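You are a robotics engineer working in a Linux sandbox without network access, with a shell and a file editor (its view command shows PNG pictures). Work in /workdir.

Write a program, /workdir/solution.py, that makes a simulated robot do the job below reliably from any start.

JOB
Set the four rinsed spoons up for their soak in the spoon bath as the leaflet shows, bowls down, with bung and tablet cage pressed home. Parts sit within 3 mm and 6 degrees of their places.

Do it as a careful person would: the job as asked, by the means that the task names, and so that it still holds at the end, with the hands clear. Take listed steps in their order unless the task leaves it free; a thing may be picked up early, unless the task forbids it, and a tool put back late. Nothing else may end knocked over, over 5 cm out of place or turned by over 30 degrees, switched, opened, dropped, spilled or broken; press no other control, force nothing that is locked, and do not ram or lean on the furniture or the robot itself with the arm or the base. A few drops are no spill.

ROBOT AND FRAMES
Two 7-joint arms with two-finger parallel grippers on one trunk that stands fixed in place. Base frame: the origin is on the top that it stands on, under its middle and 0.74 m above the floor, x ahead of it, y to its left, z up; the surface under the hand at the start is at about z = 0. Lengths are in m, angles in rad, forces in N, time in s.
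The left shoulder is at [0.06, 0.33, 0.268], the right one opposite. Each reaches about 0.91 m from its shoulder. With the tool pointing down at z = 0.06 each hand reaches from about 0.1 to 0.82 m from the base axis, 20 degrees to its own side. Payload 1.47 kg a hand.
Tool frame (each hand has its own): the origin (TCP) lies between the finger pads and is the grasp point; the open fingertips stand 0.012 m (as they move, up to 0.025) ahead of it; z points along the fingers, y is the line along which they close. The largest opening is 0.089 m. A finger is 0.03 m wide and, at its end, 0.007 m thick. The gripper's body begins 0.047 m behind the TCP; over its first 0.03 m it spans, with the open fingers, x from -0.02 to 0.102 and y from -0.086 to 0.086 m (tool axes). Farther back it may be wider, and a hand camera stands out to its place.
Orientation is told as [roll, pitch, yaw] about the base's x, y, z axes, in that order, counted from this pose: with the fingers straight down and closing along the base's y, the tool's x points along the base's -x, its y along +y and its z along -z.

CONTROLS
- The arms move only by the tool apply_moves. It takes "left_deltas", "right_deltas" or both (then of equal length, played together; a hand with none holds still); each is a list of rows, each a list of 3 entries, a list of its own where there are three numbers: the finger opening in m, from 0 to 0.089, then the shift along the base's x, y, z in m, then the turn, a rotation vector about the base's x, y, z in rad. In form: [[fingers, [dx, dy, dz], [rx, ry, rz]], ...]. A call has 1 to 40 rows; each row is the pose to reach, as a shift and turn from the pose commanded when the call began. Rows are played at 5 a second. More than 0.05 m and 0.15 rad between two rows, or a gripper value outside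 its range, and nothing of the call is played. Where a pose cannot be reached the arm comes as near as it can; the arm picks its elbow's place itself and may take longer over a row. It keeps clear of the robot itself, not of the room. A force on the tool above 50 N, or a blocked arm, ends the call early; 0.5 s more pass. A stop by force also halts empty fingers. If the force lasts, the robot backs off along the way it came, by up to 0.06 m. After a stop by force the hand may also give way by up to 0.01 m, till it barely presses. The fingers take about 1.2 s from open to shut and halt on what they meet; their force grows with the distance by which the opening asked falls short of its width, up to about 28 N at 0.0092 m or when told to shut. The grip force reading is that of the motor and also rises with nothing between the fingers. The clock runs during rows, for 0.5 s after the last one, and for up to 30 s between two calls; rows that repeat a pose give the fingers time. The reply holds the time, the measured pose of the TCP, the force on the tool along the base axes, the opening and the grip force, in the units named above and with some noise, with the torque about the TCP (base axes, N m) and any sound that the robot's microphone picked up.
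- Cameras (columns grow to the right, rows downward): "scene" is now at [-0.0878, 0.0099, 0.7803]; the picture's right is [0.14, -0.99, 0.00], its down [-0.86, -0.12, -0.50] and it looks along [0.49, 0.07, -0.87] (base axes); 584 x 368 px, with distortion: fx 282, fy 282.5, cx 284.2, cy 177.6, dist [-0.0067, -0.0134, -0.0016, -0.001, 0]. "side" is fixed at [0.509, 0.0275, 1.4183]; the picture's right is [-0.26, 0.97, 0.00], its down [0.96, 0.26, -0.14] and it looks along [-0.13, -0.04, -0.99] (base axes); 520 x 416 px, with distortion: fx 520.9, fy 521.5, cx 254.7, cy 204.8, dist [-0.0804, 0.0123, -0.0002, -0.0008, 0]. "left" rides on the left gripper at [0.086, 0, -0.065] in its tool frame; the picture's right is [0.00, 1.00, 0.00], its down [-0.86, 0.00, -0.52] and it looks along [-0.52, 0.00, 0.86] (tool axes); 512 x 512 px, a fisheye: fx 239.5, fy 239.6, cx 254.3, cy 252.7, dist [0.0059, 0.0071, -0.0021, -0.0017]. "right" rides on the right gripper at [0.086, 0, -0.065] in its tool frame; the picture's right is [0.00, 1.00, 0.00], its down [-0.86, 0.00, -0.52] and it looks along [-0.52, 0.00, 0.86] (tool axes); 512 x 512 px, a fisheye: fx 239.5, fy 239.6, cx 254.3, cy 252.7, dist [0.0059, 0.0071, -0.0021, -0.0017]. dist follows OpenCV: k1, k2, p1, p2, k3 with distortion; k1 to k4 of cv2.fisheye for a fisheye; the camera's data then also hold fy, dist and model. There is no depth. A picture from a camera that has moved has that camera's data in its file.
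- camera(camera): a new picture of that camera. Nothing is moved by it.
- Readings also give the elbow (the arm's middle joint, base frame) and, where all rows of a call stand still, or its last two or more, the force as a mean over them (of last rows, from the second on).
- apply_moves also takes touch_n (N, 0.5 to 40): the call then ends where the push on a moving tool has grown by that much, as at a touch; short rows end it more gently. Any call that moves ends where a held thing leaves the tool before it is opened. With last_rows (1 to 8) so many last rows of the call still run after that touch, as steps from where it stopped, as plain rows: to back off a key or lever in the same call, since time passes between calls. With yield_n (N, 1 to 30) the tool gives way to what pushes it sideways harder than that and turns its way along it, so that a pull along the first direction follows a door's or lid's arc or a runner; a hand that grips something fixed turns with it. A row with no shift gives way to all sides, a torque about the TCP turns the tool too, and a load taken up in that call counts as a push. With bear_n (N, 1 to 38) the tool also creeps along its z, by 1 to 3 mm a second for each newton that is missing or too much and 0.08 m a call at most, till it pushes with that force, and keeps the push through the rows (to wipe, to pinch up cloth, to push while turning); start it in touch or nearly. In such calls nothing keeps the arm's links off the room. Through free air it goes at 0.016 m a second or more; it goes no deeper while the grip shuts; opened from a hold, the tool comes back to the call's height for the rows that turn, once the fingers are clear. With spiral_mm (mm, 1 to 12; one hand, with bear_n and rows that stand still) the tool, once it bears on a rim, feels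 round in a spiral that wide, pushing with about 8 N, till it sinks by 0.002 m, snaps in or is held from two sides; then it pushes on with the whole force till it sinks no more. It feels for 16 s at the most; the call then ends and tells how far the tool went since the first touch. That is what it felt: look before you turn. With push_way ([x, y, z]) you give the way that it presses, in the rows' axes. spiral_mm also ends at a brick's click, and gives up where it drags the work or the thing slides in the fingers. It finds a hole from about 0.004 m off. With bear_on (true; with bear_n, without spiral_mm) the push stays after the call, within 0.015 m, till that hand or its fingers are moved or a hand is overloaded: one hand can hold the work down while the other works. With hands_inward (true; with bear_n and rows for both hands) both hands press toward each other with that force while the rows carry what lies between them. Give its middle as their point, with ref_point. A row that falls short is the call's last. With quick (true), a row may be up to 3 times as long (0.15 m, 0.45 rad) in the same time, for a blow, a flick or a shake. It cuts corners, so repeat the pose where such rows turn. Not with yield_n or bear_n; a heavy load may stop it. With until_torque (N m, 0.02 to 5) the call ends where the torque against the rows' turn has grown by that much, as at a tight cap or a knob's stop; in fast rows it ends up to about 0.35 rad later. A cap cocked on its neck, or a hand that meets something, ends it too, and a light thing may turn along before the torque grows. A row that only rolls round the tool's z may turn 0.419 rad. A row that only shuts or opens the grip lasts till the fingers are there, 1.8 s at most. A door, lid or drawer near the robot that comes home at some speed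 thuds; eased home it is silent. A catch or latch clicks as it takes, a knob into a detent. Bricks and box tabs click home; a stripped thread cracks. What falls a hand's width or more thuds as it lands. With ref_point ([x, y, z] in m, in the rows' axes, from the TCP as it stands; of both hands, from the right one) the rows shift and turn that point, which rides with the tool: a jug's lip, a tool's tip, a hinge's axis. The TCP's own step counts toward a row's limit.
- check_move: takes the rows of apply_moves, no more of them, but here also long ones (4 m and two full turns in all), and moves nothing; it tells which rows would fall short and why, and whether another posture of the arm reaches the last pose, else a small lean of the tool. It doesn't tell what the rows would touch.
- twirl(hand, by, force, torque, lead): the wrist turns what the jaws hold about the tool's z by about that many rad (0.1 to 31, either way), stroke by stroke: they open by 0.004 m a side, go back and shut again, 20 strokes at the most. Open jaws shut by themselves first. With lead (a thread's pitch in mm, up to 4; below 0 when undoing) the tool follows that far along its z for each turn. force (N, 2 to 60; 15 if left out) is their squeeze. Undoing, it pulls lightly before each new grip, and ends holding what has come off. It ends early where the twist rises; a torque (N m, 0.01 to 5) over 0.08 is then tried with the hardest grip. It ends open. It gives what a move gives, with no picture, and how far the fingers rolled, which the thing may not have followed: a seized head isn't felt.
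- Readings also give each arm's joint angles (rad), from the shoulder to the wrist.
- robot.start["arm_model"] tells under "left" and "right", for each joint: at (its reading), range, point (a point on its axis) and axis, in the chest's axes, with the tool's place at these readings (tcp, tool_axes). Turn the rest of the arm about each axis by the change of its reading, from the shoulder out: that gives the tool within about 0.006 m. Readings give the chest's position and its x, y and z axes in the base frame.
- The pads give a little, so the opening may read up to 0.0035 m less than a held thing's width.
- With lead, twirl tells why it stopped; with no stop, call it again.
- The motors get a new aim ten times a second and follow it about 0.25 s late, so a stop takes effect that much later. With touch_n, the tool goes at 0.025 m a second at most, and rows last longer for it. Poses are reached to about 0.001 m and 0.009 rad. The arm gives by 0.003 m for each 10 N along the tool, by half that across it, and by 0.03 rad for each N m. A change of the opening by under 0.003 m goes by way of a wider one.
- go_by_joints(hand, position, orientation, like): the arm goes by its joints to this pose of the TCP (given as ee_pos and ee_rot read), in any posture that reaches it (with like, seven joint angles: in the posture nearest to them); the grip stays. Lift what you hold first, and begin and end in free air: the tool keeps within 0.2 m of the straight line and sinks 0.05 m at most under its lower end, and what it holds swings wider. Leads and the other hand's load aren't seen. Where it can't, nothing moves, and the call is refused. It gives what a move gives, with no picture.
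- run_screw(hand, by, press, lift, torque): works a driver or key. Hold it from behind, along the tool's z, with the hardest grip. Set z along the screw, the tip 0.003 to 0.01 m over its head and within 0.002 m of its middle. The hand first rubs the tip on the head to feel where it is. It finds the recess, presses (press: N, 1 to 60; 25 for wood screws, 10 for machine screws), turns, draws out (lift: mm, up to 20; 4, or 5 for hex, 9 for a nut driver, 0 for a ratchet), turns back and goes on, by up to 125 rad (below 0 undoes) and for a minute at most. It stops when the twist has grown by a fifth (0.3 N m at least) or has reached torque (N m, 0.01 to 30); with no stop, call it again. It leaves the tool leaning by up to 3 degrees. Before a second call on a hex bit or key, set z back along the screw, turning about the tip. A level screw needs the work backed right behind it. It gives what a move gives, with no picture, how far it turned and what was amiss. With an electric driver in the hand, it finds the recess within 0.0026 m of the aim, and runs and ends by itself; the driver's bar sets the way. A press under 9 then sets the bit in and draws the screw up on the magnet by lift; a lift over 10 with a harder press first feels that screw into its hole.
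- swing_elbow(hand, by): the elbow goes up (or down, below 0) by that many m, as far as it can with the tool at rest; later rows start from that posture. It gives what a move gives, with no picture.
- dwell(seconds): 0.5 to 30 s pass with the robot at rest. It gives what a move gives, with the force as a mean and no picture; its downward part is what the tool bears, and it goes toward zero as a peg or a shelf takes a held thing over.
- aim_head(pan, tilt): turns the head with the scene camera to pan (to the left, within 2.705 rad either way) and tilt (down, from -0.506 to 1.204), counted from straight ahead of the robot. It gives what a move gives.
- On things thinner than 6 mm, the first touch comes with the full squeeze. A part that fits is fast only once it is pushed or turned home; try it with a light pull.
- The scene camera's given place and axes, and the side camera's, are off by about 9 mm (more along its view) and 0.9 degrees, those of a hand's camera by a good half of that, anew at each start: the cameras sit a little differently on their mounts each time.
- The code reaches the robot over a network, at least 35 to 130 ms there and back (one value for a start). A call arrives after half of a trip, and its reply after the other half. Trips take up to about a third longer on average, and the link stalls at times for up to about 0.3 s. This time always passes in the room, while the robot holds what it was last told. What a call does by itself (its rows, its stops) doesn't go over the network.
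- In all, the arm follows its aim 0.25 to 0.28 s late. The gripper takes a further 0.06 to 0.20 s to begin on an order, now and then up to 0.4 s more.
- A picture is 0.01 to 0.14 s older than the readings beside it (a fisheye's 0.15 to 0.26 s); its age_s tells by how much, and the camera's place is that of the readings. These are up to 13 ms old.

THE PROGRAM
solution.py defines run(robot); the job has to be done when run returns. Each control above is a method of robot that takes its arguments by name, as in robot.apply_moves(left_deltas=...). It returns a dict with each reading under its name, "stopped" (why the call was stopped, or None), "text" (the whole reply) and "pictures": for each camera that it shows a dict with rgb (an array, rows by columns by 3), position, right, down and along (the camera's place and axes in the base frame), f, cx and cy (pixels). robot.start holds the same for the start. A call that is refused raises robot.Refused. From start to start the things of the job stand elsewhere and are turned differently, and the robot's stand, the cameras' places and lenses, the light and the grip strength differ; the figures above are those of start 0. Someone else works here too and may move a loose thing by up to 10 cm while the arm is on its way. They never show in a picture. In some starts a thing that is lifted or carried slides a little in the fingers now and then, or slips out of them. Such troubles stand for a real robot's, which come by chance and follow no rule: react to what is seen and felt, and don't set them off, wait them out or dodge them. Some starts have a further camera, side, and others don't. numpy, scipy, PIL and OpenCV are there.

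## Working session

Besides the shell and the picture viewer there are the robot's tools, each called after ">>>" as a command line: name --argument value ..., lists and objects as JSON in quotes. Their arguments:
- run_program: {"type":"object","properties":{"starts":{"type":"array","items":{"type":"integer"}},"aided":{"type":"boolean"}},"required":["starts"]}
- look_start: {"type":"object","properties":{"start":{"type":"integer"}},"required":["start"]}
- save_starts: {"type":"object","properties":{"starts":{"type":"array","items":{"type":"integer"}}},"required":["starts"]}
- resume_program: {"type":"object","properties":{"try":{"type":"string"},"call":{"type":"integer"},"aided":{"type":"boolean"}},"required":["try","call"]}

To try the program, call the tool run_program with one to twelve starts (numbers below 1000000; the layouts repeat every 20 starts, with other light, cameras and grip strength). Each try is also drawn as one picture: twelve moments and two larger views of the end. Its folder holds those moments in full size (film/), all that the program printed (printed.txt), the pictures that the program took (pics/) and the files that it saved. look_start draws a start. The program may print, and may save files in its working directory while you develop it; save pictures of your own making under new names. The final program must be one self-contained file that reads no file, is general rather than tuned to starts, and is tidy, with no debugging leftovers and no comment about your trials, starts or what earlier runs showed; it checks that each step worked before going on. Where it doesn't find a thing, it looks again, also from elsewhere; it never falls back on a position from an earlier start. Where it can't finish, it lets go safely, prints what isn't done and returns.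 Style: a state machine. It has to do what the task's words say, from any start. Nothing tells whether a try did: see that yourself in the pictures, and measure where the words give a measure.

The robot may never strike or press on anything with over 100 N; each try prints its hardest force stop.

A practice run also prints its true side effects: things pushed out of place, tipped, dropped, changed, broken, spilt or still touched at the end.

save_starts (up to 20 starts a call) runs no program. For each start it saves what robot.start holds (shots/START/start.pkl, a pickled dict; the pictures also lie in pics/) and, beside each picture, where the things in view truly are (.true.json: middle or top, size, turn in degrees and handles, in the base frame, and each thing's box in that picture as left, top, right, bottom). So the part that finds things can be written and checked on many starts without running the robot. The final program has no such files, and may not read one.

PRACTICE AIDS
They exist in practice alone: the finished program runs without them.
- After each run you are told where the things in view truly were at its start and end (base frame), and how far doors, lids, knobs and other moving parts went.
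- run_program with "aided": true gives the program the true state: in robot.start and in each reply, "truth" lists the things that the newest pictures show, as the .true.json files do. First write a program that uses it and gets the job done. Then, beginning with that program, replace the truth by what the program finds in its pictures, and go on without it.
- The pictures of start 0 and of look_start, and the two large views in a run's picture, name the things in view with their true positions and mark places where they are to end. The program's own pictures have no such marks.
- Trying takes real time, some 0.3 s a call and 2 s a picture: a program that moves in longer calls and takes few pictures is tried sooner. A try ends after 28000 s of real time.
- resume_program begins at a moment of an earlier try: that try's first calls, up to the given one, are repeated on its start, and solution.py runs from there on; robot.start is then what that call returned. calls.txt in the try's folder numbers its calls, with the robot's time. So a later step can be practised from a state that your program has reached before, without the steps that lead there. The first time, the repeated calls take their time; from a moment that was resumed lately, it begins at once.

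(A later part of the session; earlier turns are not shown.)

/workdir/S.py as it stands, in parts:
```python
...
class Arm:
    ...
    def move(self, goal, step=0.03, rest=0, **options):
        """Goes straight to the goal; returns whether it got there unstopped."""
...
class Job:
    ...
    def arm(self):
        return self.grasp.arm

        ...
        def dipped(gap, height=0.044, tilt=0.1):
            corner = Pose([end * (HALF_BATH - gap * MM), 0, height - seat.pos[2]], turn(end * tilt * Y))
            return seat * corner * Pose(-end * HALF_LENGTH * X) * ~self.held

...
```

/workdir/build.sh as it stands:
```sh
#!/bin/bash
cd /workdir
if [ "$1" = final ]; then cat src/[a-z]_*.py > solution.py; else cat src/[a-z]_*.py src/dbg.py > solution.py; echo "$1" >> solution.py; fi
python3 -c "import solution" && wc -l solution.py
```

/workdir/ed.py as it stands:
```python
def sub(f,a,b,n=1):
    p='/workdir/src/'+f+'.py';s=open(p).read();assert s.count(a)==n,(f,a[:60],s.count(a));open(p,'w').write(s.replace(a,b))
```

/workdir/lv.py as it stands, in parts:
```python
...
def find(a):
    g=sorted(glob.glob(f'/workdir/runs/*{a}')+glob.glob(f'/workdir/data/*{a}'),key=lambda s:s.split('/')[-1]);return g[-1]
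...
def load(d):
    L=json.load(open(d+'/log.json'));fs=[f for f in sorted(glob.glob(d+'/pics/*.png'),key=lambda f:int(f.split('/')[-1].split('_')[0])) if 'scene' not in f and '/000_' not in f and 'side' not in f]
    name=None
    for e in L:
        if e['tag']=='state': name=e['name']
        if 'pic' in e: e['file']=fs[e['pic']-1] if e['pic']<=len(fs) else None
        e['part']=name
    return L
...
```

```bash
cd /workdir; python3 lv.py 025_start36 424 452; python3 lv.py 025_start42 238 250; python3 lv.py 025_start61 462 500
```

```text
425 pic 79 l
   bath True [263.2  26.    0.2] y-174.2 t0.0
426 apply l t555 [255.2  91.9 102.5] [0.0, 0.0, -3.04] w4.7 [-0.1 -1.  -0.5]
428 pic 80 l
   bath True [263.2  25.8   0.3] y-174.2 t0.0
   held [ 0.5  0.  36.4] [ 0.4 -0.1 36.3]
428 == feel white comb 
429 apply l t559 [264.5  66.3 106.5] [0.0, 0.1, -3.04] w4.7 [ 0.7 -0.5  0.7]
430 apply l t560 [265.5  66.3  89.3] [0.0, 0.1, -3.04] w4.7 [-1.2 -0.7 -0.1] {'touch_n': 3}
431 apply l t564 [254.5  65.5  89.8] [0.0, 0.1, -3.04] w4.7 [ 0.   1.  -0.4] {'touch_n': 2} stopped in row 14 (left hand):
432 apply l t565 [255.5  92.  108.1] [0.0, 0.1, -3.04] w4.7 [ 0.1 -0.1  0.2]
433 apply l t567 [253.4  90.7  84.8] [0.0, 0.1, -3.04] w5.1 [-0.2  0.9  0. ] {'touch_n': 5}
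434 apply l t569 [255.2  90.   80.8] [0.0, 0.06, -3.04] w5.1 [-0.8  0.1 -0.1] {'touch_n': 5} stopped in row 6 (left hand): 
434 == missed white comb 
434 == carry white comb 
435 apply l t570 [254.7  90.  124.6] [0.0, 0.05, -3.04] w5.0 [-0.1 -0.2  0.1]
436 check every row is in reach
437 check every row is in reach
438 apply l t572 [257.4  91.5 125. ] [0.0, -0.0, -3.04] w5.0 [ 0.3  0.3 -0.2]
439 apply l t572 [256.2  92.2 119.4] [0.0, -0.0, -3.04] w5.0 [-0.3 -0.5 -0.1]
439 == align white comb 
441 pic 81 l
   bath True [262.9  25.4   0.1] y-173.9 t0.0
442 apply l t575 [255.7  91.4 102.3] [0.0, -0.01, -3.03] w5.0 [-0.2  1.1 -0.9]
444 pic 82 l
   bath True [263.2  25.3   0.4] y-173.9 t0.1
   held [-0.3 -0.1 36.3] [ 0.2  0.1 36.3]
444 == feel white comb 
445 apply l t578 [253.7  65.9 109. ] [0.0, -0.1, -3.03] w5.0 [-0.2 -0.9 -0.3]
446 apply l t580 [250.8  66.3  90.1] [0.0, -0.1, -3.03] w5.0 [ 0.8  0.2 -0.6] {'touch_n': 3}
447 apply l t583 [262.9  66.5  89. ] [0.0, -0.1, -3.03] w5.0 [0.7 0.2 0. ] {'touch_n': 2} stopped in row 15 (left hand):
448 apply l t585 [259.3  92.2 107.1] [-0.0, -0.1, -3.04] w5.0 [ 0.7 -0.4 -1.2]
449 apply l t587 [259.4  91.3  86.4] [-0.0, -0.1, -3.04] w5.0 [ 0.3  0.6 -0.6] {'touch_n': 5}
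450 apply l t590 [256.3  90.8  75.8] [0.0, 0.0, -3.04] w5.0 [ 0.2  0.5 -0.6] {'touch_n': 5}
450 == insert white comb 
451 apply l t592 [255.1  91.1  46. ] [0.0, 0.0, -3.04] w5.0 [2.6 0.1 0.7] {'touch_n': 4}
452 apply l t594 [254.7  91.8  42.3] [0.0, 0.0, -3.04] w5.0 [0.5 0.  0.6] {'touch_n': 3} stopped in row 5 (left hand): 
452 == release white comb 
238 pic 50 l
   bath True [232.7  66.2  -0. ] y94.5 t0.1
239 apply l t306 [199.5  64.8 102.2] [0.0, 0.0, 1.65] w4.7 [ 0.  -0.3  0.4]
241 pic 51 l
   bath True [232.8  66.2   0. ] y94.5 t0.1
   held [ 0.1  0.  37. ] [ 0.9  0.8 36.9]
241 == feel blue comb 
242 apply l t309 [226.   60.4 108.7] [0.0, 0.1, 1.65] w4.7 [0.  0.6 0. ]
243 apply l t311 [225.7  60.2  89.4] [0.0, 0.1, 1.65] w4.7 [-0.2 -0.2 -0.5] {'touch_n': 3}
244 apply l t314 [224.6  70.7  89.9] [0.0, 0.1, 1.65] w4.7 [-0.2  0.2 -0.3] {'touch_n': 2} stopped in row 13 (left hand):
245 apply l t316 [199.5  68.  108.8] [0.0, 0.1, 1.65] w4.7 [-0.9  0.  -0.4]
246 apply l t318 [198.8  66.4  84.9] [0.0, 0.1, 1.65] w4.7 [ 0.8 -0.9 -0.3] {'touch_n': 5}
247 apply l t320 [199.9  64.9  81.9] [0.0, 0.04, 1.65] w4.7 [ 0.3  1.5 -0.3] {'touch_n': 5} stopped in row 7 (left hand): 
247 == missed blue comb 
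247 == carry blue comb 
248 apply l t321 [200.2  65.4 124.7] [0.0, 0.04, 1.65] w4.7 [-0.6 -0.5 -0.6]
249 check every row is in reach
250 check every row is in reach
463 pic 85 l
   bath True [221.4 -42.4   0.1] y8.3 t0.1
464 apply l t582 [222.9 -57.4 102.9] [0.0, -0.0, -2.99] w7.9 [ 0.1 -0.4 -2.3]
466 pic 86 l
   bath True [221.4 -42.7   0.5] y8.3 t0.1
   held [-0.1  0.  39.2] [ 0.3 -0.3 39.1]
466 == feel weight bar 
467 apply l t585 [225.6 -33.6 110.1] [-0.0, 0.1, -3.0] w7.9 [-0.3 -0.2 -1.5]
468 apply l t587 [226.6 -33.   92. ] [-0.0, 0.1, -3.0] w7.9 [ 0.1 -0.5 -2.4] {'touch_n': 3}
469 apply l t590 [215.  -34.8  92.7] [-0.0, 0.1, -3.0] w7.9 [-0.1  0.5 -2.2] {'touch_n': 2} stopped in row 15 (left hand):
470 apply l t592 [220.  -59.1 110. ] [-0.0, 0.1, -3.0] w7.9 [ 0.  -0.3 -2.4]
471 apply l t594 [220.9 -59.4  88.3] [0.0, 0.1, -3.0] w7.9 [ 1.  -1.9 -2.3] {'touch_n': 5}
472 apply l t596 [221.7 -59.3  82.6] [-0.0, 0.03, -3.0] w7.9 [-0.8  0.7 -1.9] {'touch_n': 5} stopped in row 8 (left hand): 
472 == missed weight bar 
472 == carry weight bar 
473 apply l t597 [221.8 -59.5 124.3] [-0.0, 0.02, -3.0] w7.9 [ 0.   0.8 -1.6]
474 check every row is in reach
475 check every row is in reach
475 == align weight bar 
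477 pic 87 l
   bath True [220.9 -42.4   0.4] y8.3 t0.1
478 apply l t600 [222.8 -58.7 103.3] [-0.0, -0.0, -3.0] w7.9 [-0.3  0.2 -2.1]
480 pic 88 l
   bath True [220.8 -42.6   0.3] y8.3 t0.0
   held [ 0.1 -0.3 39.1] [ 1.  -0.5 38.9]
480 == feel weight bar 
481 apply l t603 [213.1 -35.3 109. ] [-0.0, -0.11, -3.0] w7.9 [-0.2  0.  -2.3]
482 apply l t605 [212.7 -34.8  91. ] [-0.0, -0.11, -3.0] w7.9 [-0.9 -0.3 -2.4] {'touch_n': 3}
483 apply l t608 [223.3 -34.2  91.8] [-0.0, -0.11, -3.0] w7.9 [-0.6 -0.4 -2. ] {'touch_n': 2} stopped in row 13 (left hand):
484 apply l t609 [224.8 -58.2 110.3] [0.0, -0.1, -2.99] w7.9 [-0.2 -1.3 -2.5]
485 apply l t612 [225.6 -58.8  87.8] [0.0, -0.1, -2.99] w7.9 [-0.6  0.3 -2.7] {'touch_n': 5}
486 apply l t614 [223.  -59.1  78.3] [-0.0, -0.01, -2.99] w7.9 [ 0.6 -0.6 -1.2] {'touch_n': 5}
486 == insert weight bar 
487 apply l t615 [222.  -59.2  73.3] [0.0, -0.01, -2.99] w7.9 [ 0.5 -0.2  2.3] {'touch_n': 4}
488 apply l t616 [221.7 -58.9  72.4] [0.0, -0.01, -3.0] w7.9 [ 0.5 -1.5 -1.2] {'touch_n': 3} stopped in row 3 (left hand): 
488 == missed weight bar 
488 == put_back weight bar 
489 apply l t618 [221.4 -60.4 122. ] [-0.0, -0.0, -3.0] w7.9 [ 0.8  0.8 -1.8]
490 check every row is in reach
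491 check every row is in reach
492 apply l t620 [440.  -90.7 121.8] [0.0, 0.0, 2.09] w7.9 [-0.5 -1.1 -1.1]
493 apply l t624 [440.5 -89.8  58.4] [-0.0, 0.0, 2.09] w7.9 [ 0.6 -0.7 -3.2] {'touch_n': 4}
494 apply l t627 [439.8 -89.5  42.5] [-0.0, 0.0, 2.09] w7.9 [-0.6  0.2 -0.9] {'touch_n': 3} stopped in row 12 (left hand):
495 apply l t628 [439.8 -89.4  42.4] [-0.0, 0.0, 2.09] w25.6 [-0.7 -0.3  0.6]
496 apply l t631 [439.3 -90.5 139.4] [-0.0, -0.01, 2.09] w25.6 [ 0.6 -0.1 -0.7]
496 == find weight bar [441.2 -90.7   4.9] y-60.1 t0.4
497 apply l t632 [440.9 -90.1 278.4] [-0.0, -0.01, 2.09] w25.6 [-0.1 -1.1  0.1]
498 go_by l t635 [299.9 499.5 358.5] [0.0, 0.0, 1.9] w25.6 [ 0.1  0.7 -0.5]
499 check every row is in reach
500 check every row is in reach
```

```bash
cd /workdir; python3 lv.py 025_start36 622 656; python3 - <<'EOF'
from lv import *
for r in ('025_start36','025_start61'):
    L=load(find(r)); print([e['bias'] for e in L if e['tag']=='parts'])
    for e in L:
        if 'pic' in e and e['part']=='weight bar' and e['tag']=='align': print(e['n'],e['file'])
EOF
```

```text
622 apply l t796 [251.1 311.3 122.1] [0.0, -0.2, -3.14] w8.0 [ 0.2 -0.6 -2.3]
623 check every row is in reach
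624 check every row is in reach
625 apply l t799 [265.1  44.  122.5] [-0.0, -0.2, -3.04] w8.0 [ 1.   0.1 -2.4]
625 == align weight bar 
627 pic 109 l
   bath True [263.   25.7  -0.2] y-173.9 t0.1
628 apply l t801 [267.7  42.9 103.8] [-0.0, -0.2, -3.04] w8.0 [-0.8  0.5 -2.3]
630 pic 110 l
   bath True [263.   25.6  -0.1] y-173.9 t0.1
   held [ 1.9  0.  38.5] [ 4.5 -0.1 38.5]
630 == feel weight bar 
631 apply l t804 [262.   16.1 108.6] [0.01, -0.3, -3.04] w8.0 [-1.3 -0.9 -1.6]
632 apply l t806 [261.   16.5  92.1] [0.0, -0.3, -3.04] w8.0 [-0.2 -0.2 -0.2] {'touch_n': 3}
633 apply l t807 [264.5  16.6  92.2] [0.0, -0.3, -3.04] w8.0 [-0.4  0.6 -1.9] {'touch_n': 2} stopped in row 6 (left hand): 
634 apply l t809 [259.9  42.5 111. ] [-0.0, -0.3, -3.04] w8.0 [ 1.3 -0.3 -3. ]
635 apply l t811 [261.2  41.3  90.7] [-0.0, -0.31, -3.04] w8.0 [ 0.4 -0.3  1.5] {'touch_n': 5}
636 apply l t814 [257.7  40.2  78.1] [0.0, -0.2, -3.03] w8.0 [ 0.9 -0.2  0.9] {'touch_n': 5}
636 == insert weight bar 
637 apply l t815 [257.4  40.6  77.1] [0.0, -0.2, -3.03] w8.0 [ 0.2 -0.7 -1. ] {'touch_n': 4} stopped in row 3 (left hand): 
638 apply l t816 [257.4  40.7  77.1] [0.0, -0.2, -3.03] w8.0 [ 0.5  0.1 -1.7] {'touch_n': 3} stopped in row 3 (left hand): 
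638 == missed weight bar 
638 == carry weight bar 
639 apply l t817 [257.9  40.8 122.9] [0.0, -0.2, -3.03] w8.0 [-0.5  0.1 -1.8]
640 check every row is in reach
641 check every row is in reach
641 == align weight bar 
643 pic 111 l
   bath True [263.2  25.8  -0.2] y-173.9 t0.1
644 apply l t820 [257.6  41.6 104. ] [0.0, -0.2, -3.04] w8.0 [ 1.1 -0.3 -1.2]
646 pic 112 l
   bath True [263.1  25.6   0.1] y-173.9 t0.1
   held [12.1 -0.1 36.9] [25.  -0.2 36.5]
646 == feel weight bar 
647 apply l t823 [242.   11.8 114.9] [0.0, -0.29, -3.04] w8.0 [-0.3  0.2 -2.7]
648 apply l t825 [239.6  14.9  95.6] [-0.0, -0.3, -3.03] w8.0 [-0.4  0.2 -1.9] {'touch_n': 3}
649 apply l t830 [262.   16.3  95.1] [-0.0, -0.3, -3.03] w8.0 [ 0.6  0.1 -1.8] {'touch_n': 2}
649 == missed weight bar 
649 == put_back weight bar 
650 apply l t831 [263.2  18.5 135.9] [-0.0, -0.3, -3.03] w8.0 [ 0.4 -0.2 -1.9]
651 check every row is in reach
652 check every row is in reach
653 apply l t835 [500.1 270.4 136.3] [0.0, -0.2, -2.62] w8.0 [ 1.4 -0.3 -1.7]
654 apply l t836 [499.5 269.5 124.9] [0.0, -0.2, -2.62] w8.0 [ 0.  -0.7 -2.1]
655 apply l t839 [500.  270.1  59.9] [0.0, -0.2, -2.62] w8.0 [ 0.  -0.3 -1.5] {'touch_n': 4}
656 apply l t842 [501.  270.2  48.6] [0.0, -0.19, -2.62] w8.0 [-0.5  0.4 -1.8] {'touch_n': 3} stopped in row 11 (left hand):
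[{'left': [-0.0, -0.0, -0.0005394601472030061], 'right': [0.0, 0.0, 0.0005987800894762519]}]
627 /workdir/data/025_start36/pics/676_left.png
630 /workdir/data/025_start36/pics/679_left.png
643 /workdir/data/025_start36/pics/693_left.png
646 /workdir/data/025_start36/pics/696_left.png
792 /workdir/data/025_start36/pics/846_left.png
795 /workdir/data/025_start36/pics/849_left.png
[{'left': [-0.0, -0.0, -0.0012898836496169172], 'right': [0.0, 0.0, 0.0007176309815673377]}]
463 /workdir/data/025_start61/pics/508_left.png
466 /workdir/data/025_start61/pics/511_left.png
477 /workdir/data/025_start61/pics/523_left.png
480 /workdir/data/025_start61/pics/526_left.png
560 /workdir/data/025_start61/pics/609_right.png
563 /workdir/data/025_start61/pics/612_right.png
```

```bash
cd /workdir; python3 - <<'EOF'
import cv2,numpy as np
fs=['data/025_start36/pics/%d_left.png'%n for n in (676,679,693,696)]
ims=[cv2.resize(cv2.imread(f)[:440,56:456],None,fx=1.0,fy=1.0) for f in fs]
cv2.imwrite('/tmp/a.png',np.hstack(ims))
EOF
```

```text
(no output)
```

View /tmp/a.png

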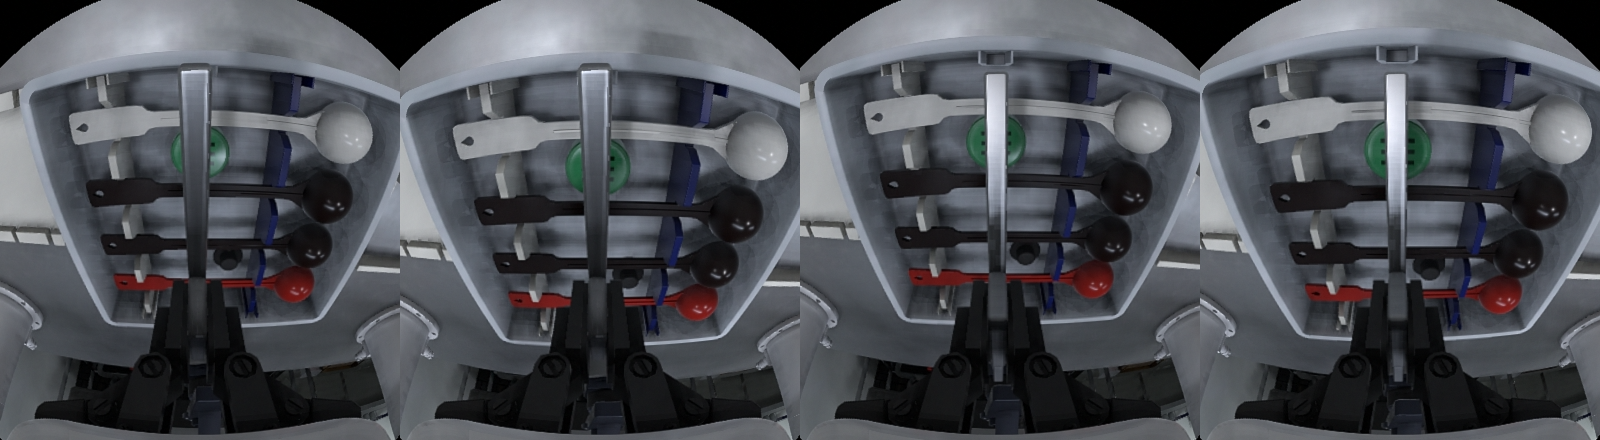

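```bash
cd /workdir; python3 - <<'EOF'
from ed import sub
sub('h_job', '''        lowered = arm.move(dipped(2, 0.04), 0.0025, touch_n=5) and arm.move(dipped(1, 0.04, 0), 0.0012, touch_n=5)
        return self.insert if lowered else self.missed
''', '''        stages = [(dipped(2, 0.04), 0.0025), (dipped(0.5, 0.04, 0.055), 0.0012), (dipped(1, 0.04, 0), 0.0012)]
        return self.insert if all(arm.move(goal, step, touch_n=5) for goal, step in stages) else self.missed
''')
EOF
./build.sh
```

```text
1743 solution.py
```

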